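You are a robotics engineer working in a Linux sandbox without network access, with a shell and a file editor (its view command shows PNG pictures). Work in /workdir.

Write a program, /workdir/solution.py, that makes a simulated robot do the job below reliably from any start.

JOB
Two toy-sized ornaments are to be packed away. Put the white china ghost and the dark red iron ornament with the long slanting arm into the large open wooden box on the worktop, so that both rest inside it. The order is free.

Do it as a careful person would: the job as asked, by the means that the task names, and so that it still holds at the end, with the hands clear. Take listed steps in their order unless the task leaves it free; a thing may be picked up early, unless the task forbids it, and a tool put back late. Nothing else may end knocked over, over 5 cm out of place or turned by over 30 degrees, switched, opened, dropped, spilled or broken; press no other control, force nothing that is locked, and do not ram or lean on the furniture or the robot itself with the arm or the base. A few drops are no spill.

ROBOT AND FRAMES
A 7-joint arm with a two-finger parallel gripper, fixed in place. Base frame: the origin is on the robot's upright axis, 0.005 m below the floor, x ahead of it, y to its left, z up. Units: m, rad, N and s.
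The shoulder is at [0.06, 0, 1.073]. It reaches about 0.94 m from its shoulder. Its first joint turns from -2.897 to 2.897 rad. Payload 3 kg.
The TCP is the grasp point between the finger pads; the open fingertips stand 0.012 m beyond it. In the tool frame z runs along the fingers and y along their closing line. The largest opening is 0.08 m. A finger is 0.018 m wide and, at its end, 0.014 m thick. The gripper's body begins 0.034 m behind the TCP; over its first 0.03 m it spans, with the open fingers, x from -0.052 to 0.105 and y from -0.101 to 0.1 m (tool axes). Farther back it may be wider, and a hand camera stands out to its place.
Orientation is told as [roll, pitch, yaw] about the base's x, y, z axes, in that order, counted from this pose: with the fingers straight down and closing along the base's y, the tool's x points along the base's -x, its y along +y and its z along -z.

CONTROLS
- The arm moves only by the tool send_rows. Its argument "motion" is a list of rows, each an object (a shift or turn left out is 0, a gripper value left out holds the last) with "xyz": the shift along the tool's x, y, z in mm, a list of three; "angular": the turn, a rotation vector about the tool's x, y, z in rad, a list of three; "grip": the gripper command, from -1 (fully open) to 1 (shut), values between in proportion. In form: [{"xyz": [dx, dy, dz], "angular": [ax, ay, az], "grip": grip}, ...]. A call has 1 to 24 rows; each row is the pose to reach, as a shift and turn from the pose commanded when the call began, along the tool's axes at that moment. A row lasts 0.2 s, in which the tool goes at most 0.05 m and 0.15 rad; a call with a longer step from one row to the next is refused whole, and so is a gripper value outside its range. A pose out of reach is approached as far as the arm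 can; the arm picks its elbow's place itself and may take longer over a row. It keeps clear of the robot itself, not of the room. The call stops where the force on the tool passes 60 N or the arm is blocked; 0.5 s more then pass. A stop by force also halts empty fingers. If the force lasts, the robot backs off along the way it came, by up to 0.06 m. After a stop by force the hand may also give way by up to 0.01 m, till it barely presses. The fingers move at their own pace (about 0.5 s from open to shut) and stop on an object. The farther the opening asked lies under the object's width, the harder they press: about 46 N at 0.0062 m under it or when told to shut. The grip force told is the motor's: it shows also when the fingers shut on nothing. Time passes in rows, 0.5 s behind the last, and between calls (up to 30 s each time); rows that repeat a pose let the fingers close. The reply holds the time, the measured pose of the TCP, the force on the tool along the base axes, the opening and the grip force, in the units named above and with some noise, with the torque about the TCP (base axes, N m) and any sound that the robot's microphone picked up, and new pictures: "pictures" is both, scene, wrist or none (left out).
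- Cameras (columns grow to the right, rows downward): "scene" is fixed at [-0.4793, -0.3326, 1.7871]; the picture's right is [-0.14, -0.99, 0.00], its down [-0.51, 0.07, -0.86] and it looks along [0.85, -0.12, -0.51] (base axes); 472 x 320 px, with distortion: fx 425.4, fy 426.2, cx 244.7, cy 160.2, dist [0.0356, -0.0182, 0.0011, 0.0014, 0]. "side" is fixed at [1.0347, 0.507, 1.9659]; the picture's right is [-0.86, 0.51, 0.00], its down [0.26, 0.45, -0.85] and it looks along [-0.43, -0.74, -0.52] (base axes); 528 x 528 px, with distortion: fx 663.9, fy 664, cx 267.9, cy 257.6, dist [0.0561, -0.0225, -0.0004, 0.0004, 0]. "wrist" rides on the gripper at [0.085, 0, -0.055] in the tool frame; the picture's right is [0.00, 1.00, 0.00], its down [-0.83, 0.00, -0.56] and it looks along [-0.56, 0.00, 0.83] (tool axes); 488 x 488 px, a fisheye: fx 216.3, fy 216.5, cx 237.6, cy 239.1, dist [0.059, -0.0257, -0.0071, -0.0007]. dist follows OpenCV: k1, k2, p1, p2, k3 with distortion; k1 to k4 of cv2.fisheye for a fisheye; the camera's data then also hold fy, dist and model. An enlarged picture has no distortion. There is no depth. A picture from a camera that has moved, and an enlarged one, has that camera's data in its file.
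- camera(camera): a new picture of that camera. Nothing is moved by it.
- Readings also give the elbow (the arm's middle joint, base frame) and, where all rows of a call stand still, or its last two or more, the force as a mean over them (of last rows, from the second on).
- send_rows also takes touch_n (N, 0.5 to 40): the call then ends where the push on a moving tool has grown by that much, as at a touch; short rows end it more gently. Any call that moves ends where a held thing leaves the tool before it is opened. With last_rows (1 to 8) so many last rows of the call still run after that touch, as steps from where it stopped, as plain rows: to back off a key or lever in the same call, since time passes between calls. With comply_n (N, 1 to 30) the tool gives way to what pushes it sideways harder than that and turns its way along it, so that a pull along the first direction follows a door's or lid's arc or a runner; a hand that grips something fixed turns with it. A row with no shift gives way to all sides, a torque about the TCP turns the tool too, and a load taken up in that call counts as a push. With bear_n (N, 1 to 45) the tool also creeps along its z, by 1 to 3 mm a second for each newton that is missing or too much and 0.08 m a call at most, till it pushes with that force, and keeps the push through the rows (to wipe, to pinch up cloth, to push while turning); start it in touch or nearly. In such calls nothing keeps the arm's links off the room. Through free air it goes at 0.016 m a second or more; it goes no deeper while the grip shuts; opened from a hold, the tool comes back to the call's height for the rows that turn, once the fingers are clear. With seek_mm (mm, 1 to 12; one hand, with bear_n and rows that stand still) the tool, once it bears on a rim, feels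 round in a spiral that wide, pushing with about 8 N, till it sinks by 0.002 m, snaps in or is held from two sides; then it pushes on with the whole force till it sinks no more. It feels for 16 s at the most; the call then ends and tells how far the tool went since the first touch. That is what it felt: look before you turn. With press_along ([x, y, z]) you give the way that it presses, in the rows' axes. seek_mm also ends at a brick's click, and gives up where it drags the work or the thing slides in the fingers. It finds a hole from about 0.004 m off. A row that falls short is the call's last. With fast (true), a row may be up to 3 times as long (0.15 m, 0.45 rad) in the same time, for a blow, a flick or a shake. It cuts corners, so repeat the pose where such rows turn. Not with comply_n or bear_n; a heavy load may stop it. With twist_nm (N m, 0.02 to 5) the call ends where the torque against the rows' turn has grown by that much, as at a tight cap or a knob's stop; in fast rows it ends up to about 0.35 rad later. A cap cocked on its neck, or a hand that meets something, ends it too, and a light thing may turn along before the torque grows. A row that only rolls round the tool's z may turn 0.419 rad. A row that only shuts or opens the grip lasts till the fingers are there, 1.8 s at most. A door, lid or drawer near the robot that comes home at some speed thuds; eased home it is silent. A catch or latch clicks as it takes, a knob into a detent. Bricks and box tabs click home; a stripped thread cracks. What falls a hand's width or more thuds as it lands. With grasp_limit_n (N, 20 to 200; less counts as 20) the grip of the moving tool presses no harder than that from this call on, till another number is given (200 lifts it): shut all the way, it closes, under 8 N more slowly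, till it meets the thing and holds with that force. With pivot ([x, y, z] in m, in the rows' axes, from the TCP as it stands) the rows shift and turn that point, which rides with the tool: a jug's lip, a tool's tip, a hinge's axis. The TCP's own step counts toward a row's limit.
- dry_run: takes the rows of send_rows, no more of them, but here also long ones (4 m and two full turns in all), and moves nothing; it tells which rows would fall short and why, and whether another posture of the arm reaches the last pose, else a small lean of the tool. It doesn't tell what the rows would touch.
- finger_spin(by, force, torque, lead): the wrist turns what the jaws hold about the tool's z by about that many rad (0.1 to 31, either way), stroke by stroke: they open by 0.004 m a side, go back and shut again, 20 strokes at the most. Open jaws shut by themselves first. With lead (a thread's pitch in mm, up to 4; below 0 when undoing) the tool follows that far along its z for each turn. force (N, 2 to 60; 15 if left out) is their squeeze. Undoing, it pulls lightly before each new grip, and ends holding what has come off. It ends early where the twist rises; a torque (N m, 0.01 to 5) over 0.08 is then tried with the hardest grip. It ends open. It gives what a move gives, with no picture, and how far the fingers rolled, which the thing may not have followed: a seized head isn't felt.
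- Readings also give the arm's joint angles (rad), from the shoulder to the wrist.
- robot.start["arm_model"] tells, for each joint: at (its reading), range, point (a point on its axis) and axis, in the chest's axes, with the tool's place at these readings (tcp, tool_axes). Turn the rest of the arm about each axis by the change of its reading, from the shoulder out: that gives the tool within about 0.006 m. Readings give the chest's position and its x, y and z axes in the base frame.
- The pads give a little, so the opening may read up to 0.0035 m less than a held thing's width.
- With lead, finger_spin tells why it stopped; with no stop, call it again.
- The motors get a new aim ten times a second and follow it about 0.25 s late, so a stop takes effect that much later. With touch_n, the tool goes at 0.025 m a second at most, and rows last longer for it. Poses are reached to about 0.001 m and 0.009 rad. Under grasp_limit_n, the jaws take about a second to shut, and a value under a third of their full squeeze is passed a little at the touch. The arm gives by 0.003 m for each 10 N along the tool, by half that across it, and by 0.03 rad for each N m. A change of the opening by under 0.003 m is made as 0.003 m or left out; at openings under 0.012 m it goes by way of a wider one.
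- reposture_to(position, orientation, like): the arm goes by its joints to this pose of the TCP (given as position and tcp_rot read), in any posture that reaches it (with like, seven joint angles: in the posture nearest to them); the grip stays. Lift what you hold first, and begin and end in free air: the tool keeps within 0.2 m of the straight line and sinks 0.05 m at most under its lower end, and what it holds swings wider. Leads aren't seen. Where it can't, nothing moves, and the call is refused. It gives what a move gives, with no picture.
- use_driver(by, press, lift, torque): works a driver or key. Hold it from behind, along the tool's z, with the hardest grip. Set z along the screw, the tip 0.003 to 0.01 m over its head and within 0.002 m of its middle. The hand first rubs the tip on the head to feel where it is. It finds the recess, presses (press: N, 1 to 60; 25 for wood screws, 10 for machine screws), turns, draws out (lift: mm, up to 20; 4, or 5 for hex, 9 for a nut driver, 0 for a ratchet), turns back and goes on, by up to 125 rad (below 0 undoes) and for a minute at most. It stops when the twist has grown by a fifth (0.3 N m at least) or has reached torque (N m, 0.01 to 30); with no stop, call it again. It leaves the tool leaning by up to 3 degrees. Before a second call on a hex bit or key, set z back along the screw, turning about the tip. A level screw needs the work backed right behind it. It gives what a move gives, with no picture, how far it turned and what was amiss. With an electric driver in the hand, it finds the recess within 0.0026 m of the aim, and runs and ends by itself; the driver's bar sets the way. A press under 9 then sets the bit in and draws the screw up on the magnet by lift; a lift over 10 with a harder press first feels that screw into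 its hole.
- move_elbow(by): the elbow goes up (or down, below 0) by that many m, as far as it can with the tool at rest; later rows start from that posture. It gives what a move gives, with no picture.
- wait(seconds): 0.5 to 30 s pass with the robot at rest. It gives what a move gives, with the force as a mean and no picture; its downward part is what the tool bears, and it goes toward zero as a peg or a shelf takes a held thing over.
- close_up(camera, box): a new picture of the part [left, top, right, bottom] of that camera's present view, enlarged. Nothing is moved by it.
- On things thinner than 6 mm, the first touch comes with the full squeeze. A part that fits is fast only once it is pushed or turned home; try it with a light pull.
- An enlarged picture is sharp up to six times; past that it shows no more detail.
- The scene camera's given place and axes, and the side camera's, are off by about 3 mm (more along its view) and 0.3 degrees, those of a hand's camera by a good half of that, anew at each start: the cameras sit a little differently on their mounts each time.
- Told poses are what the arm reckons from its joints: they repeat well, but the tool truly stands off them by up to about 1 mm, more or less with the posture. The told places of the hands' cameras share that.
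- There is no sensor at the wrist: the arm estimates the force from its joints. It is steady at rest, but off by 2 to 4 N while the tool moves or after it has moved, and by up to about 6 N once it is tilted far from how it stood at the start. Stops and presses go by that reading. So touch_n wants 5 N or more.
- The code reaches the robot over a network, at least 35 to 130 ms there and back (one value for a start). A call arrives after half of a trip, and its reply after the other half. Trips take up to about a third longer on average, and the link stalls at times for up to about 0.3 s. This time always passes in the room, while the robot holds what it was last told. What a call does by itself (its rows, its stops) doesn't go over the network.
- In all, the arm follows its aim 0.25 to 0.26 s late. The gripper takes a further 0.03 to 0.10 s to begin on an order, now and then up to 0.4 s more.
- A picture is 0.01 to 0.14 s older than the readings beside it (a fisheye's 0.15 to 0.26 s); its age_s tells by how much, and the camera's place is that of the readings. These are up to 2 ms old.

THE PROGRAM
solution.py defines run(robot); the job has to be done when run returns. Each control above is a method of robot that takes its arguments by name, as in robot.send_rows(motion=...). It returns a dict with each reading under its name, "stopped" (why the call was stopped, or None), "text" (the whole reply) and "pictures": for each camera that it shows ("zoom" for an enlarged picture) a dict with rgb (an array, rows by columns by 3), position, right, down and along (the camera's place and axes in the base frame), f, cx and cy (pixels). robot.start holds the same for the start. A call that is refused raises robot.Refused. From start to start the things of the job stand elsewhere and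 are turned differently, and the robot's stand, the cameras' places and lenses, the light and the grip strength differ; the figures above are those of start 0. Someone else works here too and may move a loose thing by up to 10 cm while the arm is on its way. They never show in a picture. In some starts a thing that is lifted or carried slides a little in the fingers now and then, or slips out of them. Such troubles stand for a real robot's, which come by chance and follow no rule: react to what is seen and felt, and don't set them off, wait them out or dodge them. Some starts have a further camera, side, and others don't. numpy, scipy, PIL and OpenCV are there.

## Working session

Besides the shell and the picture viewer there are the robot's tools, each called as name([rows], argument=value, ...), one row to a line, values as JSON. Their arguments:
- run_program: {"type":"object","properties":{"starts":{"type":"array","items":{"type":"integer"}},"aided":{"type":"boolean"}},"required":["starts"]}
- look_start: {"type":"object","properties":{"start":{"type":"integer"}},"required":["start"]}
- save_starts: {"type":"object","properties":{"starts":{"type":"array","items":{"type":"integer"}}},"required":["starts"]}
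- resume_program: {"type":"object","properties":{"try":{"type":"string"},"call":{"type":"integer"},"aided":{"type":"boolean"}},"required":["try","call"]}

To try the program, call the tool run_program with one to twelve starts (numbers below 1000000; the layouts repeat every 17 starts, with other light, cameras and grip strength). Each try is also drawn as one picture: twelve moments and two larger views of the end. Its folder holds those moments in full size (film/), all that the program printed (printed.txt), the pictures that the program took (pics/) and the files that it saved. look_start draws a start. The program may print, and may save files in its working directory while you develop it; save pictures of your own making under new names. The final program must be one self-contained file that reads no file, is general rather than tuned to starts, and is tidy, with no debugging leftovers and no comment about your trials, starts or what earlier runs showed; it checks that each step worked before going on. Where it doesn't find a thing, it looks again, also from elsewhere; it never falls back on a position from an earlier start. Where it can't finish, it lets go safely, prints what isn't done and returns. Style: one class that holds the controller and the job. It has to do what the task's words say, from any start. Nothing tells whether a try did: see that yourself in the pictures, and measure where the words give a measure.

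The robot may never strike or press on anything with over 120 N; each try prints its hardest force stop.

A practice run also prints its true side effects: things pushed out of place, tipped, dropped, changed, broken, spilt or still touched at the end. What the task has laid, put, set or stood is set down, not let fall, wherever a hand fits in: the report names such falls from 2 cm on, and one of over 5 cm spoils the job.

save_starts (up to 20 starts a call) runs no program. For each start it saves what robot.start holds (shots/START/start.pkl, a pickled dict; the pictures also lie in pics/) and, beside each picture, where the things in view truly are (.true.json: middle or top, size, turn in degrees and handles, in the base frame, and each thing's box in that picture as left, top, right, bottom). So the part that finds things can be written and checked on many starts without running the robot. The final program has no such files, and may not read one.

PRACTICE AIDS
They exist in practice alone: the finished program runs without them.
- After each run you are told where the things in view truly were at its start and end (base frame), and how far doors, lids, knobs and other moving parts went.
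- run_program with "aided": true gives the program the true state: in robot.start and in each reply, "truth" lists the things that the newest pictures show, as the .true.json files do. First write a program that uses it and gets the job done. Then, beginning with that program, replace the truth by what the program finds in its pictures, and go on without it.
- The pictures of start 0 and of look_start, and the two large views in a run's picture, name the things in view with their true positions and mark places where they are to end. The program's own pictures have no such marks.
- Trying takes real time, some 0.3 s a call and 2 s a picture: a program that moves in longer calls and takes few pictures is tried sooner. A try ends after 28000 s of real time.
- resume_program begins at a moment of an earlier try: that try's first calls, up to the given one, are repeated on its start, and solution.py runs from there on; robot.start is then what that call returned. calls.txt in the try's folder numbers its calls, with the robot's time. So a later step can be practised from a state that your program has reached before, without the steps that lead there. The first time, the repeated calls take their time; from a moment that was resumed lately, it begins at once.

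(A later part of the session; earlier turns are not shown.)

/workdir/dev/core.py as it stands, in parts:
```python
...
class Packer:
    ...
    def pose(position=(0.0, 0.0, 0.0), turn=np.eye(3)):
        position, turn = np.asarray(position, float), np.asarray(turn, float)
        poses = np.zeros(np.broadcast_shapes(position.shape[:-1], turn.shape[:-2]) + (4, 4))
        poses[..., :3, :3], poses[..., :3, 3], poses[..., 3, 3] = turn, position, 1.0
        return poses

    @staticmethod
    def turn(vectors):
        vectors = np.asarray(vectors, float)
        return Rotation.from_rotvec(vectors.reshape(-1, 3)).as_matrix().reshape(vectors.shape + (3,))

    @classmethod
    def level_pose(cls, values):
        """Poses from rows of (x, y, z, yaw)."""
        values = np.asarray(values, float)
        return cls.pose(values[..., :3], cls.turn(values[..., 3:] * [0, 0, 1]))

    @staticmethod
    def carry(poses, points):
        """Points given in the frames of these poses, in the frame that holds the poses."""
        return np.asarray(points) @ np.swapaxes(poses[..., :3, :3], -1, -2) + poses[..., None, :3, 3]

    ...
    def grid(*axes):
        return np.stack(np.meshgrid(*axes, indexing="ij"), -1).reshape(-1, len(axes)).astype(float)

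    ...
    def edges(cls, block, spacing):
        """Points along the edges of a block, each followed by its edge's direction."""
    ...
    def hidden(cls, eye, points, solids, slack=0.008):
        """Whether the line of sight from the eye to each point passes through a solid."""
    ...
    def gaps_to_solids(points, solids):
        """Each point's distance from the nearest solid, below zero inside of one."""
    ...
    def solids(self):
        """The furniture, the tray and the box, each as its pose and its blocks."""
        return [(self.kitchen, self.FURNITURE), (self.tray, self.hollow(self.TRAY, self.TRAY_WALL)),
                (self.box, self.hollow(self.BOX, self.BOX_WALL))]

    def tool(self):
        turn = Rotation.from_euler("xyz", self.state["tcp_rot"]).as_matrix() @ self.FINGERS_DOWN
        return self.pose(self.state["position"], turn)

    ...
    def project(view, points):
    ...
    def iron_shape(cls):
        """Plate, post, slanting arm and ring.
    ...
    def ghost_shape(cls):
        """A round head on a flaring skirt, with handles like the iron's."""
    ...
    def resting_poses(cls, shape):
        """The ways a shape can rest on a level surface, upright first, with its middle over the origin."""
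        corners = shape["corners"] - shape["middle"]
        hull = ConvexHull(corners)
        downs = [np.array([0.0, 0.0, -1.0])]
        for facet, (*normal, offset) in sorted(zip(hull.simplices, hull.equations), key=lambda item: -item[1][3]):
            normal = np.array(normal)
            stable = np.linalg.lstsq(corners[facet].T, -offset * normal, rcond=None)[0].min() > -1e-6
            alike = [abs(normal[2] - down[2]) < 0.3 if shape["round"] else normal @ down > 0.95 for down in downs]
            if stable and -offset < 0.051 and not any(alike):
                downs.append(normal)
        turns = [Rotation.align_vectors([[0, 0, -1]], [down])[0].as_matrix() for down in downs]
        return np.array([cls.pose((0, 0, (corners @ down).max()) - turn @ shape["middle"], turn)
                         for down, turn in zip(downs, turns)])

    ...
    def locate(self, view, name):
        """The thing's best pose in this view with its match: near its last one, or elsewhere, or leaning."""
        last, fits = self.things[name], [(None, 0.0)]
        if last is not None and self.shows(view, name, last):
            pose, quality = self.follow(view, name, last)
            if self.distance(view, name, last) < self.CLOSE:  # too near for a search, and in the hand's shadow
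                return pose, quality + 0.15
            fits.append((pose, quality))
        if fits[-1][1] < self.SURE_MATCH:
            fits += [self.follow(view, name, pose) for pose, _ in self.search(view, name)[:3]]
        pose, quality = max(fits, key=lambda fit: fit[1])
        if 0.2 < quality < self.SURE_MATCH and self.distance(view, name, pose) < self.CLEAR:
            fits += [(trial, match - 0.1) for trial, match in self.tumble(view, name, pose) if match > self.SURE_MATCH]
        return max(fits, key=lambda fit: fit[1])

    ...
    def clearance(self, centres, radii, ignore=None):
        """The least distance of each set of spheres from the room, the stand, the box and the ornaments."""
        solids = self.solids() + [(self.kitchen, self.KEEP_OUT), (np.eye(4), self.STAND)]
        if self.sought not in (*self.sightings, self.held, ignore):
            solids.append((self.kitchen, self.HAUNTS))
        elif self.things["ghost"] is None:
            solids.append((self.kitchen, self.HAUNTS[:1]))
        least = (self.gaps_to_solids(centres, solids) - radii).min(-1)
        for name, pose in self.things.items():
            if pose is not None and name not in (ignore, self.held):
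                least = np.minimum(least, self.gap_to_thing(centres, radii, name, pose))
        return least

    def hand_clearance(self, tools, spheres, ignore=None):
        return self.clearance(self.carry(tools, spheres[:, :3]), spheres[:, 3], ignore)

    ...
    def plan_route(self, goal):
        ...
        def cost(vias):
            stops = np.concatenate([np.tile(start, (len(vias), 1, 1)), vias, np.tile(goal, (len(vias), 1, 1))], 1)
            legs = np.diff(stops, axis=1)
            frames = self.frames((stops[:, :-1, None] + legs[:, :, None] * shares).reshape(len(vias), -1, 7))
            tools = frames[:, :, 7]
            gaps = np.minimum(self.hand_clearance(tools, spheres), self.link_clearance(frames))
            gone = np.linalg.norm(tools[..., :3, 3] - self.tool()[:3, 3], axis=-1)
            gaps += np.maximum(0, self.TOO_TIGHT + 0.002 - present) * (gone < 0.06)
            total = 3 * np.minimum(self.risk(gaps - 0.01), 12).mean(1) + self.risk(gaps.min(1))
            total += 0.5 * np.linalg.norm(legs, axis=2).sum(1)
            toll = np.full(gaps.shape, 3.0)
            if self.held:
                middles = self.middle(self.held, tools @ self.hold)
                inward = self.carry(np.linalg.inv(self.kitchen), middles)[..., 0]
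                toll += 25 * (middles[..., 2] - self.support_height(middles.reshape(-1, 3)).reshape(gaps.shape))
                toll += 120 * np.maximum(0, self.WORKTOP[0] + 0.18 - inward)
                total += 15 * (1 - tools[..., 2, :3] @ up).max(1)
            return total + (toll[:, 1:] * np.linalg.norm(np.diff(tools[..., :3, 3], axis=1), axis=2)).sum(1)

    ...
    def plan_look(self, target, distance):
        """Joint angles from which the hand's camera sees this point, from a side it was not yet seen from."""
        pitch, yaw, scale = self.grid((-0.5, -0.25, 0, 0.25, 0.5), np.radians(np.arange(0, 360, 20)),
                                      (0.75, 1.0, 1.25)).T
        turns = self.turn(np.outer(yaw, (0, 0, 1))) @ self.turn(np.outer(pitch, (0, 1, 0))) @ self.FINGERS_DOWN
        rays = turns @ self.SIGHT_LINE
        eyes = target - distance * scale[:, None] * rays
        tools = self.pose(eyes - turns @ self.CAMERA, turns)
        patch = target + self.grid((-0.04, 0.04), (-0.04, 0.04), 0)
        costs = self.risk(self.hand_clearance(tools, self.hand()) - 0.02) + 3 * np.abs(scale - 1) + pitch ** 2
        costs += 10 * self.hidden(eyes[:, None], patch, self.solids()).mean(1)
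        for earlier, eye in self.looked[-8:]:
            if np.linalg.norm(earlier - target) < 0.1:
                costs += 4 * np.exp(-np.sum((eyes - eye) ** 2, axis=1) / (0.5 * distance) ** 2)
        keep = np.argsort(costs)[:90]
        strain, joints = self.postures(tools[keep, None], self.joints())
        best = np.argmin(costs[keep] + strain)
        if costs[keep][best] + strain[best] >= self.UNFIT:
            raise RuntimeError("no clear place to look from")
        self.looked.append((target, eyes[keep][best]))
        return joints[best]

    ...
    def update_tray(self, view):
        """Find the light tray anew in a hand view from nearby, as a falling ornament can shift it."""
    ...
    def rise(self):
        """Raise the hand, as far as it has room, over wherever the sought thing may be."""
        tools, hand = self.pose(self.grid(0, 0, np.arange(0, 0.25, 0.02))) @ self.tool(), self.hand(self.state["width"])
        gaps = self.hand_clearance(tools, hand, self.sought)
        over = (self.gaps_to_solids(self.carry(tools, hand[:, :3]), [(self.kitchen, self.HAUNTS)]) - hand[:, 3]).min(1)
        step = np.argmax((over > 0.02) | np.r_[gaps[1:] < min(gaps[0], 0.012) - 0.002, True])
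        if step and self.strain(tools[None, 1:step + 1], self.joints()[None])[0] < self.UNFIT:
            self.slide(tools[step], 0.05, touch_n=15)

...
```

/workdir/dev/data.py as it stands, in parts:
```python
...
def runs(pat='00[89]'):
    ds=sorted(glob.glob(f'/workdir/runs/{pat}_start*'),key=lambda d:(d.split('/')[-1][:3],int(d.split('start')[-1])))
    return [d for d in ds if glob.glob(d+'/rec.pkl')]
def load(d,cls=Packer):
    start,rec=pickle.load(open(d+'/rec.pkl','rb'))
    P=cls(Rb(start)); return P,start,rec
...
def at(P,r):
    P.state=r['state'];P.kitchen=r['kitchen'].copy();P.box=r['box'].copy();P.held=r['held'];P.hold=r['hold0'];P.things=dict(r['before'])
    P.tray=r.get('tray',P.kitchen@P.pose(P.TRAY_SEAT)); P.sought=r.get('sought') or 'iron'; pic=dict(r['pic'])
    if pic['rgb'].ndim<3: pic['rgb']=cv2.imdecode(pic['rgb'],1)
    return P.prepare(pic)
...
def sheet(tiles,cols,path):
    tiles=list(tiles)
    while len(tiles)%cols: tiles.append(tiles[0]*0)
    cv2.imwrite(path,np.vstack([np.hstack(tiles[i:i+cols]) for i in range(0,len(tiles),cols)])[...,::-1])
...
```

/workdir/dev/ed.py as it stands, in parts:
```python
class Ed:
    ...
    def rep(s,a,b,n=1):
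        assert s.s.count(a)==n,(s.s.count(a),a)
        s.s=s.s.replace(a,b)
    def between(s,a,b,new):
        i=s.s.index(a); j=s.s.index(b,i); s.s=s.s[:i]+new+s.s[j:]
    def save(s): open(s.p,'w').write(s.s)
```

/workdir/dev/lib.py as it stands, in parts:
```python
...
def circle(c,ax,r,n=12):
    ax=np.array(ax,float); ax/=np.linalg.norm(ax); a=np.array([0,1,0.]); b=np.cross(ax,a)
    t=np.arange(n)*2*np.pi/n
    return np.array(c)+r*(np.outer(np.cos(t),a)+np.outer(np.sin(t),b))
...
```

```bash
cd /workdir/dev && cat debug_tail.py mock.py build.sh lg.sh ed.py data.py
```

```text
DROP = {'iron': 2, 'ghost': 2}


class Debug(Packer):
    def __init__(self, robot):
        self.log = open("log.txt", "w"); self.rec = []; self.truth = None; self.n = 0; self.view = None; self.carried = 0
        Packer.__init__(self, robot)
        self.drops = dict(DROP); self.forced = None; self.rng = np.random.default_rng(int(robot.start["pictures"]["scene"]["rgb"].sum()))
    def say(self, *a):
        print(*a, file=self.log, flush=True)
    def command(self, control, **a):
        self.n += 1
        try:
            return Packer.command(self, control, **a)
        except RuntimeError as e:
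            self.say("   !!", e); raise
        finally:
            s = self.state
            extra = [l for l in s["text"].split("\n") if not l.startswith(("time", "position", "tcp_rot", "force", "wrist_t", "width", "grasp_f", "joint", "elbow", "chest"))]
            dq = np.abs(np.array(a["like"]) - s["joint angles"]).max().round(3) if "like" in a else ""
            self.say(f"{s['time']:.1f}", getattr(control, "__name__", "?")[:9], len(a.get("motion", "")) or "", a.get("touch_n", ""), np.round(s["position"], 3).tolist(), "F", s["force"], "w", s["width"], s["grasp_force"], dq, s["stopped"] or "", *extra)
    def hand_view(self):
        self.command(self.robot.wait, seconds=0.5)
        r = self.robot.camera(camera="wrist"); self.truth = r.get("truth")
        self.view = self.prepare(r["pictures"]["wrist"])
        self.rec.append(dict(pic=dict(r["pictures"]["wrist"], rgb=cv2.imencode(".webp", r["pictures"]["wrist"]["rgb"], [cv2.IMWRITE_WEBP_QUALITY, 101])[1]), tray=self.tray, state={k: v for k, v in self.state.items() if k not in ("pictures", "truth")}, truth=self.truth,
                             before=dict(self.things), box0=self.box, held=self.held, hold0=self.hold, sought=self.sought,
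                             things=dict(self.things), box=self.box, kitchen=self.kitchen))
        return self.view
    def update_things(self, view):
        Packer.update_things(self, view)
        self.rec[-1].update(things=dict(self.things), box=self.box.copy(), kitchen=self.kitchen, hold=self.hold)
        out = []
        for key, name in (("antique", "iron"), ("china", "ghost"), ("fruit", None)):
            p = self.things[name] if name else self.box
            t = [t for t in self.truth or [] if t["name"].startswith(key)]
            o = f"{name or 'box'}"
            if p is None: o += " None"
            else:
                if name: o += " " + ("held" if name == self.held else "new" if self.sightings.get(name) is view else "old" if name in self.sightings else "LOST") + " q%.2f d%.2f" % (self.match(view, name, p), self.distance(view, name, p)) + (" k" + str(self.carry(np.linalg.inv(self.kitchen), [self.middle(name, p)])[0].round(2).tolist()) if self.sightings.get(name) is view else "")
                if t:
                    c = self.carry(p, [{"iron": (0.0085, 0, 0.054), "ghost": (0, 0, 0.065), None: (0, 0, 0.045)}[name]])[0]
                    o += f" e{np.round((c - t[0]['centre']) * 1000).astype(int).tolist()} tilt {np.degrees(np.arccos(min(1,p[2, 2]))):.0f}/{t[0].get('tilt')}"
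            out.append(o)
        d = (np.linalg.inv(self.kitchen) @ self.tray)[:2, 3] - self.TRAY_SEAT[:2]
        if np.abs(d).max() > 0.006: out.append(f"tray {np.round(d * 1000).tolist()}")
        self.say(f"  LOOK {len(self.rec) - 1}:", " | ".join(out))
    def pick(self, name, g, w, o, j):
        self.say("PICK", name, f"lean {np.degrees(np.arccos(-g[2,2])):.0f} roll {np.degrees(np.arcsin(g[2,1])):.0f} h {(np.linalg.inv(self.things[name])@g)[:3,3].round(3)} open {o:.3f} risk {self.grasp_risk(name,g[None],w,o)[0]:.1f}")
        Packer.pick(self, name, g, w, o, j)
    def plan_nudge(self, n):
        l, j = Packer.plan_nudge(self, n)
        self.say("NUDGE", n, f"{((l[4,:3,3]-l[3,:3,3])@self.kitchen[:3,:3]).round(3)} lean {np.degrees(np.arccos(-l[3,2,2])):.0f} at {(np.linalg.inv(self.things[n])@l[3])[:3,3].round(3)} aim {l[3,:3,3].round(3)}")
        return l, j
    def put(self, name):
        self.say("PUT", name)
        if self.drops[name] > 0:
            self.drops[name] -= 1
            cost, planned, joints = self.plan_set_down(name, self.hold, self.opening, self.origin, self.joints())
            route = np.array([self.joints()] + self.plan_route(joints))
            L = np.r_[0, np.cumsum(np.linalg.norm(np.diff(self.frames(route)[:, 7, :3, 3], axis=0), axis=1))]
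            f = np.interp(self.rng.uniform(0, 0.9) * L[-1], L, np.arange(4)); i = int(f)
            self.forced = list(route[1:i + 1]) + [route[i] + (route[i + 1] - route[i]) * (f - i)]
            try: self.travel(self.forced[-1])
            finally: self.forced = None
            self.say("DROP at", self.carry(np.linalg.inv(self.kitchen), [self.middle(name, self.things[name])])[0].round(3))
            self.grip(self.opening)
        Packer.put(self, name)
    def plan_route(self, goal):
        return self.forced or Packer.plan_route(self, goal)
    def recover(self, name, last):
        import sys
        self.say("SETBACK", sys.exc_info()[1]); Packer.recover(self, name, last)


def run(robot):
    import pickle
    p = Debug(robot)
    try:
        p.run()
    finally:
        pickle.dump((robot.start, p.rec), open("rec.pkl", "wb"))
"""kinematic mock: truth-based perception, to test the planner"""
import sys,time
from fitroom import *
from core import Packer
from scipy.spatial.transform import Rotation as Ro
np.set_printoptions(precision=3,suppress=True,linewidth=200)
def tpose(t,P):
    if t['name'].startswith('antique'):
        return P.level_pose([*t['centre'][:2],t['foot_top_z'][0],np.radians(t['yaw']-90)])@P.pose((-0.0085,0,0))
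    return P.level_pose([*t['centre'][:2],t['foot_top_z'][0],np.radians(t['yaw'])])
class Rb:
    class Refused(Exception): pass
    def __init__(s,start): s.start=start; s.q=np.array(start['joint angles']); s.w=0.08; s.n=0; s.minc=(1,''); s.tag=''; s.tilt=0
    def reply(s,st=None):
        T=s.P.frames(s.q)[7]; s.n+=1
        return {'position':T[:3,3],'tcp_rot':Ro.from_matrix(T[:3,:3]@s.P.FINGERS_DOWN).as_euler('xyz'),'joint angles':s.q.copy(),'width':s.w,'grasp_force':46,'stopped':st}
    def check(s,qs,kind):
        P=s.P; f=P.frames(np.array(qs)); sp=P.hand(s.w)
        if P.held and kind=='travel': L=P.shapes[P.held]['spheres']; sp=np.r_[sp,np.c_[P.carry(P.hold,L[:,:3]),L[:,3]]]
        c=np.minimum(P.hand_clearance(f[:,7],sp,None if kind=='travel' else P.cur),P.link_clearance(f)).min()
        s.minc=min(s.minc,(round(float(c),3),kind+' '+s.tag))
        if P.held: s.tilt=max(s.tilt,np.degrees(np.arccos(np.clip(((f[:,7]@P.hold)[:,2,:3]@P.origin[2,:3]).min(),-1,1))))
    def reposture_to(s,position,orientation,like):
        s.check(np.linspace(s.q,like,20),'travel'); s.q=np.array(like); return s.reply()
    def wait(s,seconds): return s.reply()
    def send_rows(s,motion,**o):
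        P=s.P; T=P.frames(s.q)[7]; qs=[]; st=None
        for r in motion:
            if 'grip' in r:
                s.w=(1-r['grip'])*0.04
                if s.w<0.06 and P.things.get(P.cur) is not None: s.w=max(s.w,P.gw)
            G=T@P.pose(np.array(r.get('xyz',[0,0,0]))/1000,P.turn(r.get('angular',[0,0,0])))
            if P.held and 'touch_n' in o and P.corners(P.held,G@P.hold)[:,2].min()<P.box[2,3]+0.009: st='touch';break
            q,ok=P.solve(G[None],s.q[None],5); s.q=q[0]; qs.append(s.q)
            if not ok[0]: print('   SHORT')
        if qs: s.check(qs,'slide')
        return s.reply(st)
class M(Packer):
    cur=None
    def find_room(s): s.travel(s.plan_look(s.carry(s.kitchen,[(0.1,0.2,0.08)])[0],0.45)); s.look()
    def look(s):
        for n in s.things:
            if n!=s.held: s.sightings[n]={'position':s.carry(s.tool(),[s.CAMERA])[0]}
    def pick(s,n,*a): s.cur=n; s.robot.tag='pick '+n; Packer.pick(s,n,*a)
    def put(s,n): s.robot.tag='put '+n; Packer.put(s,n)
    def plan_grasp(s,n):
        plan=Packer.plan_grasp(s,n)
        if not plan: s.note+=f' {n}: NO GRASP;'; return None
        g,w,o,j=plan; s.gw=w
        s.note+=f" {n}: lean {np.degrees(np.arccos(-g[2,2])):.0f} roll {np.degrees(np.arcsin(g[2,1])):.0f} h {(np.linalg.inv(s.things[n])@g)[:3,3]} open {o:.3f} risk {s.grasp_risk(n,g[None],w,o)[0]:.1f};"
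        return plan
    def nudge(s,n):
        s.cur=n; s.robot.tag='nudge '+n; s.gw=0
        Packer.nudge(s,n); s.things[n]=s.pose(0.7*s.push)@s.things[n]
    def plan_nudge(s,n):
        l,j=Packer.plan_nudge(s,n); s.push=l[4,:3,3]-l[3,:3,3]
        s.note+=f" nudge {s.push@s.kitchen[:3,:3]} lean {np.degrees(np.arccos(-l[3,2,2])):.0f} at {(np.linalg.inv(s.things[n])@l[3])[:3,3]};"
        return l,j
def setup(i):
    s,t=truth(i); r=Rb(s); P=M(r); r.P=P; P.note=''
    views=[P.prepare(p) for p in s['pictures'].values()]
    P.kitchen=P.fit_kitchen(views,P.guess_kitchen(views))[0]; P.kitchen[2,3]=t['fruit crate']['foot_top_z'][0]
    P.tray=P.kitchen@P.pose(P.TRAY_SEAT); P.box=tpose(t['fruit crate'],P); P.things={'iron':tpose(t['antique stirrer ornament'],P),'ghost':tpose(t['china ghost ornament'],P)}
    return r,P
if __name__=='__main__':
    for i in map(int,sys.argv[1:]):
        r,P=setup(i); t0=time.time(); P.run()
        print(i,f'{time.time()-t0:.0f}s calls {r.n} min {r.minc} tilt {r.tilt:.0f}',P.note,flush=True)
cd /workdir/dev; if [ "$1" = clean ]; then cp core.py ../solution.py; else cat core.py debug_tail.py > ../solution.py; fi; python3 -m py_compile ../solution.py; rm -rf ../__pycache__
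# usage: lg.sh run [from] [to]  -- compact log
grep -E "LOOK|SETBACK|PICK|PUT|DROP|NUDGE|stopped" /workdir/runs/$1/log.txt | sed 's/| ghost None//; s/ tilt 0\/0//g; s/iron old[^|]*| //; s/| ghost old[^|]*//; s/; the commanded pose.*//; s/, /,/g' | cut -c1-170 | sed -n "${2:-1},${3:-999}p"
class Ed:
    def __init__(s,p): s.p=p; s.s=open(p).read()
    def rep(s,a,b,n=1):
        assert s.s.count(a)==n,(s.s.count(a),a)
        s.s=s.s.replace(a,b)
    def between(s,a,b,new):
        i=s.s.index(a); j=s.s.index(b,i); s.s=s.s[:i]+new+s.s[j:]
    def save(s): open(s.p,'w').write(s.s)
import glob,pickle,re,sys,time,numpy as np,cv2
from core import Packer
from mock import Rb
np.set_printoptions(precision=3,suppress=True,linewidth=200)
KEY={'iron':'antique','ghost':'china','box':'fruit'}
CEN={"iron": (0.0085, 0, 0.054), "ghost": (0, 0, 0.065), 'box': (0, 0, 0.045)}
def runs(pat='00[89]'):
    ds=sorted(glob.glob(f'/workdir/runs/{pat}_start*'),key=lambda d:(d.split('/')[-1][:3],int(d.split('start')[-1])))
    return [d for d in ds if glob.glob(d+'/rec.pkl')]
def load(d,cls=Packer):
    start,rec=pickle.load(open(d+'/rec.pkl','rb'))
    P=cls(Rb(start)); return P,start,rec
def tr(r,name):
    t=[t for t in r['truth'] or [] if t['name'].startswith(KEY[name])]
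    return t[0] if t else None
def tpose(t):
    P=Packer
    if t['name'].startswith('antique'):
        return P.level_pose([*t['centre'][:2],t['centre'][2]-0.0542,np.radians(t['yaw']-90)])@P.pose((-0.0085,0,0))
    return P.level_pose([*t['centre'][:2],t['centre'][2]-t['size'][2]/2,np.radians(t['yaw'])])
def at(P,r):
    P.state=r['state'];P.kitchen=r['kitchen'].copy();P.box=r['box'].copy();P.held=r['held'];P.hold=r['hold0'];P.things=dict(r['before'])
    P.tray=r.get('tray',P.kitchen@P.pose(P.TRAY_SEAT)); P.sought=r.get('sought') or 'iron'; pic=dict(r['pic'])
    if pic['rgb'].ndim<3: pic['rgb']=cv2.imdecode(pic['rgb'],1)
    return P.prepare(pic)
def err(name,p,t): return (Packer.carry(p,[CEN[name]])[0]-t['centre'])*1000
def outline(P,v,name,p,im,col):
    m=P.silhouette(v,name,p,(slice(0,im.shape[0]),slice(0,im.shape[1])))
    cs,_=cv2.findContours(m,cv2.RETR_LIST,cv2.CHAIN_APPROX_NONE); cv2.drawContours(im,cs,-1,col,1)
def crop(P,v,name,p,ims,size=240):
    px=P.project(v,P.corners(name,p)); c=(px.min(0)+px.max(0))/2; h=np.ptp(px,axis=0).max()/2*1.2+4
    M=np.array([[size/2/h,0,size/2-c[0]*size/2/h],[0,size/2/h,size/2-c[1]*size/2/h]])
    return np.hstack([cv2.warpAffine(i,M,(size,size),flags=cv2.INTER_CUBIC) for i in ims])
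def ev(v,name): return np.repeat(((v[name]+1)*127).astype(np.uint8)[...,None],3,-1)
def sheet(tiles,cols,path):
    tiles=list(tiles)
    while len(tiles)%cols: tiles.append(tiles[0]*0)
    cv2.imwrite(path,np.vstack([np.hstack(tiles[i:i+cols]) for i in range(0,len(tiles),cols)])[...,::-1])
def label(t,s): 
    t=t.copy(); cv2.putText(t,s,(3,14),0,0.45,(255,255,0),1); return t
```

```bash
cd /workdir/dev && export OMP_NUM_THREADS=1 OPENBLAS_NUM_THREADS=1 && (timeout 560 python3 mock.py 0 1 2 3 4 5 6 7 8 > o1.txt 2>&1 & timeout 560 python3 mock.py 9 10 11 12 13 14 15 16 > o2.txt 2>&1; wait); cat o1.txt o2.txt | cut -c1-260
```

```text
Both ornaments rest in the box.
0 7s calls 50 min (-0.021, 'slide put ghost') tilt 4  iron: lean 3 roll 0 h [ 0.006 -0.     0.083] open 0.080 risk 0.0; ghost: lean 48 roll -0 h [0.    0.002 0.096] open 0.080 risk 0.0;
Both ornaments rest in the box.
1 7s calls 48 min (0.002, 'slide pick iron') tilt 1  iron: lean 30 roll -25 h [0.023 0.001 0.085] open 0.080 risk 2.9; ghost: lean 21 roll -0 h [0.001 0.001 0.102] open 0.080 risk 0.0;
Both ornaments rest in the box.
2 6s calls 47 min (-0.052, 'slide put ghost') tilt 2  iron: lean 21 roll -17 h [ 0.037 -0.001  0.092] open 0.037 risk 5.8; ghost: lean 48 roll -0 h [0.    0.002 0.096] open 0.080 risk 1.1;
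Both ornaments rest in the box.
3 6s calls 41 min (-0.067, 'slide put ghost') tilt 1  iron: lean 30 roll -27 h [ 0.021 -0.001  0.085] open 0.080 risk 0.0; ghost: lean 48 roll -0 h [ 0.001 -0.002  0.103] open 0.080 risk 0.2;
Both ornaments rest in the box.
4 9s calls 45 min (-0.029, 'slide put ghost') tilt 4  iron: lean 3 roll 2 h [ 0.006 -0.     0.083] open 0.080 risk 0.0; ghost: lean 39 roll -0 h [0.002 0.    0.103] open 0.080 risk 0.1;
Both ornaments rest in the box.
5 9s calls 46 min (-0.044, 'slide pick iron') tilt 2  iron: lean 39 roll -39 h [0.022 0.002 0.085] open 0.080 risk 0.6; ghost: lean 48 roll -0 h [-0.    -0.002  0.096] open 0.080 risk 0.8;
Both ornaments rest in the box.
6 9s calls 45 min (-0.009, 'slide pick iron') tilt 2  iron: lean 39 roll -39 h [0.022 0.002 0.085] open 0.080 risk 0.1; ghost: lean 48 roll -0 h [0.001 0.002 0.096] open 0.080 risk 0.9;
Both ornaments rest in the box.
7 9s calls 50 min (-0.033, 'slide put ghost') tilt 4  iron: lean 12 roll -8 h [0.006 0.    0.083] open 0.080 risk 0.0; ghost: lean 48 roll -0 h [-0.001  0.002  0.096] open 0.080 risk 0.9;
Both ornaments rest in the box.
8 8s calls 45 min (-0.002, 'slide put iron') tilt 5  iron: lean 21 roll 7 h [0.005 0.    0.083] open 0.080 risk 0.0; ghost: lean 39 roll -0 h [0.001 0.002 0.103] open 0.080 risk 0.3;
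Both ornaments rest in the box.
9 7s calls 48 min (-0.009, 'slide put ghost') tilt 1  iron: lean 3 roll -2 h [ 0.006 -0.     0.083] open 0.080 risk 0.0; ghost: lean 30 roll -0 h [-0.     0.001  0.102] open 0.080 risk 0.4;
Both ornaments rest in the box.
10 7s calls 51 min (-0.007, 'slide put ghost') tilt 4  iron: lean 21 roll -4 h [0.007 0.    0.083] open 0.080 risk 0.0; ghost: lean 39 roll -0 h [-0.002  0.     0.103] open 0.080 risk 0.0;
Both ornaments rest in the box.
11 7s calls 48 min (-0.055, 'slide put ghost') tilt 3  iron: lean 21 roll -0 h [0.007 0.    0.083] open 0.080 risk 0.0; ghost: lean 48 roll -0 h [-0.001  0.002  0.096] open 0.080 risk 1.0;
Both ornaments rest in the box.
12 7s calls 45 min (-0.008, 'slide put ghost') tilt 3  iron: lean 3 roll -1 h [0.006 0.    0.083] open 0.080 risk 0.0; ghost: lean 30 roll -0 h [ 0.001 -0.     0.102] open 0.080 risk 0.0;
Both ornaments rest in the box.
13 8s calls 45 min (-0.063, 'slide put iron') tilt 2  iron: lean 48 roll -48 h [0.022 0.002 0.085] open 0.080 risk 0.0; ghost: lean 39 roll -0 h [ 0.    -0.002  0.103] open 0.080 risk 0.0;
Both ornaments rest in the box.
14 9s calls 48 min (-0.025, 'slide put iron') tilt 4  iron: lean 30 roll -29 h [0.022 0.001 0.085] open 0.080 risk 0.1; ghost: lean 39 roll -0 h [-0.     0.002  0.103] open 0.080 risk 0.0;
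Both ornaments rest in the box.
15 9s calls 47 min (-0.029, 'slide put iron') tilt 5  iron: lean 30 roll -27 h [ 0.023 -0.001  0.085] open 0.080 risk 0.5; ghost: lean 30 roll -0 h [-0.001 -0.001  0.102] open 0.080 risk 0.2;
Both ornaments rest in the box.
16 8s calls 46 min (-0.017, 'slide put ghost') tilt 7  iron: lean 12 roll 7 h [0.006 0.    0.083] open 0.080 risk 0.0; ghost: lean 30 roll -0 h [-0.001  0.001  0.102] open 0.080 risk 0.0;
```

```bash
cd /workdir/dev && grep -n "TRAY\|UNSEEN\|HAUNT" core_v3.py | head -20; cat t16.py; cat t19.py; ls ../runs | head -80
```

```text
25:    TRAY = (0.025, 0.185, -0.22, -0.02, 0.3, 0.33)
26:    TRAY_WALL = 0.006
172:        return [self.WORKTOP, self.MICROWAVE, self.SHELF] + self.hollow(self.TRAY, self.TRAY_WALL)
308:                               self.edges(microwave, 0.015), self.edges(self.TRAY, 0.02)])
416:                (self.kitchen, self.TRAY, self.TRAY[4] + self.TRAY_WALL), (self.box, self.BOX, self.BOX_WALL)]
# planner on the lying ghost of 010_start23
from data import *
import mock
P,start,rec=load('/workdir/runs/010_start23',mock.M); P.robot.P=P; P.note=''
r=rec[12]; at(P,r); P.things=dict(r['things']); P.robot.q=np.array(r['state']['joint angles']); P.look()
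for i in range(4):
    t0=time.time(); P.pack('ghost'); print(round(time.time()-t0),P.note,P.robot.minc); P.note=''; P.look()
    if P.inside('ghost'): break
# replay locate (with the recorded prior) on chosen looks
from data import *
d='/workdir/runs/'+sys.argv[1]; name=sys.argv[2]
P,start,rec=load(d); tiles=[]
for k in map(int,sys.argv[3:]):
    r=rec[k]; v=at(P,r); t=tr(r,name); t0=time.time(); p,q=P.locate(v,name); im=v['rgb'].copy()
    if p is not None:
        outline(P,v,name,p,im,(0,255,0))
        print(k,'q %.2f d %.2f'%(q,P.distance(v,name,p)),t and err(name,p,t).round(),'tilt %.0f'%np.degrees(np.arccos(min(1,p[2,2]))),t and t['tilt'],'%.0fs'%(time.time()-t0))
    else: print(k,None)
    tiles.append(label(cv2.resize(im,(366,366),interpolation=cv2.INTER_AREA),str(k)))
sheet(tiles,4,'/workdir/viz/a.png')
002_start3
003_start14
003_start16
003_start3
004_start4
005_start7
007_start4
008_start0
008_start1
008_start2
008_start3
008_start4
008_start5
009_start10
009_start11
009_start12
009_start13
009_start14
009_start15
009_start16
009_start6
009_start7
009_start8
009_start9
010_start17
010_start18
010_start19
010_start20
010_start21
010_start22
010_start23
010_start24
010_start25
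011_start20
011_start23
011_start26
011_start27
011_start28
011_start29
011_start30
011_start31
```

```bash
cd /workdir/dev && grep -n "ghost\"\] is None" -B6 -A6 core_v3.py | head -40; sed -n 22,46p core_v3.py
```

```text
642-
643-    def clearance(self, centres, radii, ignore=None):
644-        """The least distance of each set of spheres from the room, the stand, the box and the ornaments."""
645-        gaps = np.full(centres.shape[:-1], 1.0, np.float32)
646-        solids = [(self.kitchen, self.furniture() + list(self.KEEP_OUT)), (np.eye(4), self.STAND),
647-                  (self.box, self.hollow(self.BOX, self.BOX_WALL))]
648:        if self.things["ghost"] is None:
649-            solids.append((self.kitchen, [(*self.MICROWAVE[:5], self.MICROWAVE[5] + 0.14)]))
650-        for frame, blocks in solids:
651-            local = np.moveaxis((centres - frame[:3, 3]) @ frame[:3, :3], -1, 0).astype(np.float32, order="C")
652-            for block in blocks:
653-                x, y, z = (np.maximum(block[2 * i] - local[i], local[i] - block[2 * i + 1]) for i in range(3))
654-                outside = np.sqrt(np.maximum(x, 0) ** 2 + np.maximum(y, 0) ** 2 + np.maximum(z, 0) ** 2)
    WORKTOP = (-0.155, 0.47, -0.565, 1.7, -0.04, 0.0)
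    MICROWAVE = (0.0, 0.38, -0.515, 0.0, 0.0, 0.3)
    SHELF = (0.175, 0.47, -0.16, 1.7, 0.505, 0.545)
    TRAY = (0.025, 0.185, -0.22, -0.02, 0.3, 0.33)
    TRAY_WALL = 0.006
    KEEP_OUT = (
        (-1.5, 0.47, -1.5, 2.0, -1.0, 0.0),        # all under the worktop's level
        (0.47, 1.0, -1.5, 2.0, -1.0, 2.0),         # wall
        (0.175, 0.47, -0.16, 1.7, 0.545, 1.5),     # what stands on the shelf
        (0.15, 0.47, -1.5, -0.16, 0.52, 1.5),      # wine rack
        (0.07, 0.2, 0.12, 0.36, 0.56, 1.5),        # hanging plant
        (0.23, 0.47, -0.08, -0.04, 0.42, 0.505),   # shelf brackets
        (0.35, 0.47, -0.08, -0.04, 0.31, 0.42),
        (0.23, 0.47, 0.78, 0.83, 0.42, 0.505),
        (0.35, 0.47, 0.78, 0.83, 0.31, 0.42),
        (-0.05, 0.0, -0.4, -0.35, 0.04, 0.27),     # microwave's handle
        (0.13, 0.265, -0.415, -0.28, 0.3, 0.445),  # skull
        (-0.155, 0.47, 0.85, 1.7, 0.0, 0.03),      # cutting board
    )
    STAND = (
        (-0.03, 0.15, -0.09, 0.09, 0.0, 1.13),     # the arm's foot and shoulder
        (-0.195, -0.135, 0.138, 0.198, 0.0, 1.5),  # mast
        (-0.2, -0.08, 0.1, 0.29, 1.5, 1.6),        # mast head
    )
    BOX = (-0.21, 0.21, -0.15, 0.15, 0.0, 0.09)
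```

```bash
cd /workdir/dev && export OMP_NUM_THREADS=1 OPENBLAS_NUM_THREADS=1 && python3 - <<'E'
from ed import Ed
e=Ed('core.py')
e.rep('''        if self.sought not in (*self.sightings, self.held, ignore):
            solids.append((self.kitchen, self.HAUNTS))
        elif self.things["ghost"] is None:
''','''        if self.things["ghost"] is None:
''')
e.rep('''    @classmethod
    def risk(cls, clearance):''','''    def exposure(self, tools):
        """How deep the hand reaches into the space where the sought thing may be, as long as that is not seen."""
        hand = self.hand()
        gaps = self.gaps_to_solids(self.carry(tools, hand[:, :3]), [(self.kitchen, self.HAUNTS)]) - hand[:, 3]
        return np.clip(0.02 - gaps.min(-1), 0, 0.06) * (self.sought not in (*self.sightings, self.held))

    @classmethod
    def risk(cls, clearance):''')
e.rep('''            toll = np.full(gaps.shape, 3.0)
''','''            toll = 3 + 1500 * self.exposure(tools)
''')
e.rep('''        costs += 10 * self.hidden(eyes[:, None], patch, self.solids()).mean(1)
''','''        costs += 10 * self.hidden(eyes[:, None], patch, self.solids()).mean(1) + 400 * self.exposure(tools)
''')
e.between('''        tools, hand = self.pose(self.grid(0, 0, np.arange(0, 0.25, 0.02)))''','''        if step and self.strain''','''        tools = self.pose(self.grid(0, 0, np.arange(0, 0.25, 0.02))) @ self.tool()
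        gaps = self.hand_clearance(tools, self.hand(self.state["width"]), self.sought)
        step = np.argmax((self.exposure(tools) == 0) | np.r_[gaps[1:] < min(gaps[0], 0.012) - 0.002, True])
''')
e.rep("return pose, quality + 0.15","return pose, quality + 0.2")
e.save()
from core import *
P=Packer; s=P.iron_shape(); s['corners']=np.concatenate(s['parts'])
c=s['corners']-s['middle']; h=ConvexHull(c)
for f,(a,b,cc,o) in sorted(zip(h.simplices,h.equations),key=lambda t:-t[1][3]):
    n=np.array([a,b,cc]); w=np.linalg.lstsq(c[f].T,-o*n,rcond=None)[0]
    if w.min()>-0.15: print(n.round(2),round(-o,4),w.round(2),'tilt',round(np.degrees(np.arccos(-n[2]))))
print([r[2,:3].round(2) for r in P.resting_poses(s)])
E
python3 t19.py 011_start20 iron 8 9 10
```

```text
[0.01 0.96 0.27] 0.0225 [0.42 0.09 0.5 ] tilt 106
[ 0.01 -0.96  0.27] 0.0225 [0.09 0.5  0.42] tilt 106
[-0. -0. -1.] 0.05 [0.5  0.05 0.45] tilt 0
[-0. -0. -1.] 0.05 [ 0.55  0.5  -0.05] tilt 0
[-0.02  0.    1.  ] 0.0511 [0.32 0.36 0.32] tilt 179
[ 0.8  0.  -0.6] 0.0652 [0.43 0.43 0.13] tilt 53
[-0.97  0.    0.23] 0.0974 [0.5  0.25 0.25] tilt 103
[array([0., 0., 1.]), array([-0.01, -0.96, -0.27]), array([-0.01,  0.96, -0.27])]
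8 q 0.30 d 0.29 [-28. -33. -40.] tilt 106 53 3s
9 None
10 q 0.51 d 0.46 [ 91. -16. -47.] tilt 106 53 0s
```

```bash
cd /workdir/dev && export OMP_NUM_THREADS=1 OPENBLAS_NUM_THREADS=1 && python3 - <<'E'
from ed import Ed
e=Ed('core.py')
e.rep("if stable and -offset < 0.051 and not any(alike):","if stable and -offset < 0.07 and normal[2] < 0.9 and not any(alike):")
e.save()
from core import *
P=Packer
for s in (P.iron_shape(),P.ghost_shape()):
    s['corners']=np.concatenate(s['parts']); print([r[2,:3].round(2) for r in P.resting_poses(s)])
E
python3 t19.py 011_start20 iron 5 6 7 8 9 10 11 12 13 14 15 16; python3 t16.py
cat > t20.py <<'E'
# update_tray on recorded views
from data import *
for d in runs(sys.argv[1]):
    P,start,rec=load(d); out=[]
    for k,r in enumerate(rec):
        if r['kitchen'] is None or r['box'] is None: continue
        P.kitchen=r['kitchen']; 
        if np.linalg.norm(np.array(r['pic']['position'])-P.carry(P.kitchen,[P.TRAY_SEAT])[0])>0.42: continue
        v=at(P,r); t0=P.tray.copy(); P.update_tray(v)
        if not np.allclose(t0,P.tray):
            L=np.linalg.inv(t0)@P.tray; out.append(f"{k}:({L[0,3]*1000:.0f},{L[1,3]*1000:.0f},{np.degrees(np.arcsin(L[1,0])):.0f})")
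    print(d[-11:],*out,flush=True)
E
(timeout 400 python3 t20.py 010 > o1.txt 2>&1 & timeout 400 python3 t20.py 011 > o2.txt 2>&1; wait); cat o1.txt o2.txt
```

```text
[array([0., 0., 1.]), array([-0.01, -0.96, -0.27]), array([-0.01,  0.96, -0.27]), array([-0.8,  0. ,  0.6])]
[array([0., 0., 1.]), array([-0.97,  0.15, -0.17])]
5 q 0.92 d 0.32 [ 1.  4. -4.] tilt 53 53 1s
6 q 0.93 d 0.47 [ 2. 10. -4.] tilt 53 53 1s
7 q 0.92 d 0.31 [ 2.  5. -4.] tilt 53 53 1s
8 q 0.30 d 0.29 [-28. -33. -40.] tilt 106 53 3s
9 None
10 q 0.51 d 0.46 [ 91. -16. -47.] tilt 106 53 0s
11 None
12 q 0.48 d 0.62 [ 560. -712.  243.] tilt 106 53 1s
13 q 0.95 d 0.24 [-1.  2. -1.] tilt 53 53 1s
14 q 0.94 d 0.30 [ 1.  4. -4.] tilt 53 53 1s
15 q 0.91 d 0.36 [ 2.  5. -4.] tilt 53 53 1s
16 q 0.43 d 0.49 [ 47.  37. -47.] tilt 106 53 1s
010_start17 11:(-2,7,-1) 12:(-1,5,-1) 13:(-0,10,-0)
010_start18 13:(-8,10,0) 14:(-6,13,0) 15:(-6,10,0) 16:(-7,4,-1)
010_start19 13:(-4,5,-1) 14:(-1,6,-1)
010_start20
010_start21 7:(-4,2,0) 8:(-2,9,0)
010_start22 12:(-1,6,-1) 13:(-1,9,-0) 14:(-0,9,-0) 17:(-0,9,-0) 20:(-1,4,0) 21:(-1,7,-1) 22:(-0,7,-1)
010_start24 7:(-1,3,-0) 8:(-1,4,-0)
010_start25 7:(-2,4,-1) 8:(-0,4,-0)
011_start20 12:(1,1,-0) 18:(2,1,-0)
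011_start23 13:(-2,2,0) 14:(-3,8,-1)
011_start26 15:(-1,6,0) 16:(-2,5,0) 17:(-2,6,-0)
011_start27 11:(-5,2,-0) 12:(-4,1,-0) 13:(-3,1,-0)
011_start28 15:(-4,4,0)
011_start30 10:(0,1,0) 11:(1,1,-0) 12:(1,0,-0) 14:(1,2,-0) 15:(1,0,-0) 16:(2,1,0)
011_start31 10:(-6,2,-0) 11:(-5,2,-0) 12:(-4,3,-0)Traceback (most recent call last):
  File "/workdir/dev/t16.py", line 4, in <module>
    P,start,rec=load('/workdir/runs/010_start23',mock.M); P.robot.P=P; P.note=''
                ~~~~^^^^^^^^^^^^^^^^^^^^^^^^^^^^^^^^^^^^
  File "/workdir/dev/data.py", line 11, in load
    start,rec=pickle.load(open(d+'/rec.pkl','rb'))
                          ~~~~^^^^^^^^^^^^^^^^^^^
FileNotFoundError: [Errno 2] No such file or directory: '/workdir/runs/010_start23/rec.pkl'
```

```bash
cd /workdir/dev && export OMP_NUM_THREADS=1 OPENBLAS_NUM_THREADS=1 && cat > t21.py <<'E'
from data import *
tiles=[]
for a in sys.argv[1:]:
    d,k=a.split(':'); P,start,rec=load('/workdir/runs/'+d); r=rec[int(k)]; v=at(P,r); t0=P.tray.copy(); P.update_tray(v)
    im=cv2.resize(v['rgb'],None,fx=1.4,fy=1.4)
    for pose,b,col in((t0,P.TRAY,(255,0,0)),(P.tray,P.TRAY,(0,255,0)),(P.kitchen,P.MICROWAVE,(0,255,255))):
        pts=P.edges(b,0.01)[:,:3]; pts=pts[pts[:,2]==b[5]]
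        for x,y in (P.project(v,P.carry(pose,pts))+.5)*1.4-.5: cv2.circle(im,(int(round(x)),int(round(y))),1,col,-1)
    tiles.append(im)
    print([(t['name'],P.carry(np.linalg.inv(P.kitchen),[t['centre']])[0],t['size']) for t in r['truth'] if 'tray' in t['name'] or 'micro' in t['name']])
sheet(tiles,2,'/workdir/viz/a.png')
E
python3 t21.py 010_start18:14 010_start22:13; ls -la ../runs/011_start29 ../runs/010_start23 | head -30
```

```text
../runs/010_start23:
total 1768
drwxr-xr-x  2 agent agent    4096 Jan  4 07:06 .
drwxr-xr-x 43 agent agent    4096 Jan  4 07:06 ..
-rw-r--r--  1 agent agent    7862 Jan  1  1970 calls.txt
-rw-r--r--  1 agent agent 1685749 Jan  1  1970 film.png
-rw-r--r--  1 agent agent   30591 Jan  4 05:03 log.txt
-rw-r--r--  1 agent agent    1270 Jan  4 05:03 printed.txt
-rw-r--r--  1 agent agent   69174 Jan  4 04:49 solution.py

../runs/011_start29:
total 1804
drwxr-xr-x  2 agent agent    4096 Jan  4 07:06 .
drwxr-xr-x 43 agent agent    4096 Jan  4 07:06 ..
-rw-r--r--  1 agent agent   10028 Jan  1  1970 calls.txt
-rw-r--r--  1 agent agent 1688614 Jan  1  1970 film.png
-rw-r--r--  1 agent agent   49344 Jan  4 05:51 log.txt
-rw-r--r--  1 agent agent    1299 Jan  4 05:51 printed.txt
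-rw-r--r--  1 agent agent   77014 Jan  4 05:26 solution.pyTraceback (most recent call last):
  File "/workdir/dev/t21.py", line 10, in <module>
    print([(t['name'],P.carry(np.linalg.inv(P.kitchen),[t['centre']])[0],t['size']) for t in r['truth'] if 'tray' in t['name'] or 'micro' in t['name']])
                                                                         ~^^^^^^^^
KeyError: 'size'
```

View /workdir/viz/a.png

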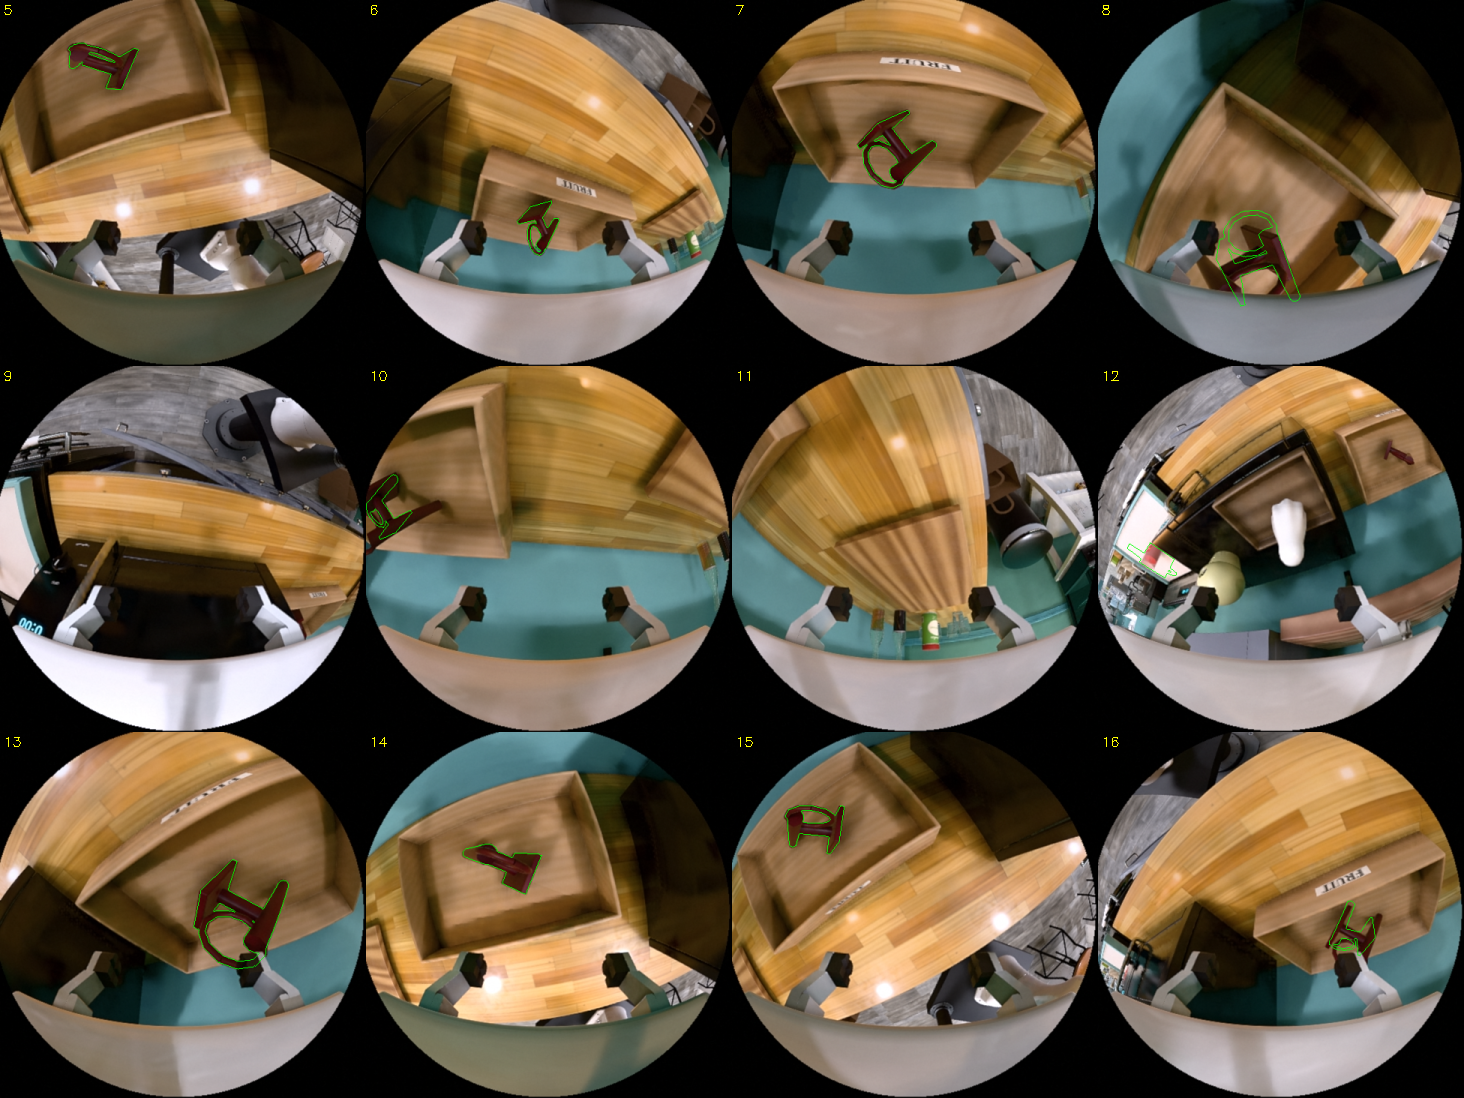

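```bash
cd /workdir/dev && export OMP_NUM_THREADS=1 OPENBLAS_NUM_THREADS=1 && sed -i "s/,t\['size'\])/,t.get('size'))/; s/\[t\['centre'\]\]/[t.get('centre') or t.get('top')]/" t21.py && python3 t21.py 010_start18:14 010_start22:13
```

```text
[('little wooden tray', array([ 0.1  , -0.115,  0.315]), [0.2, 0.16, 0.03]), ('microwave door', array([ 0.005, -0.2  ,  0.156]), None)]
[('little wooden tray', array([ 0.101, -0.114,  0.317]), [0.2, 0.16, 0.03]), ('microwave door', array([ 0.005, -0.198,  0.158]), None), ('microwave', array([ 0.185, -0.254,  0.152]), [0.52, 0.38, 0.3])]
```

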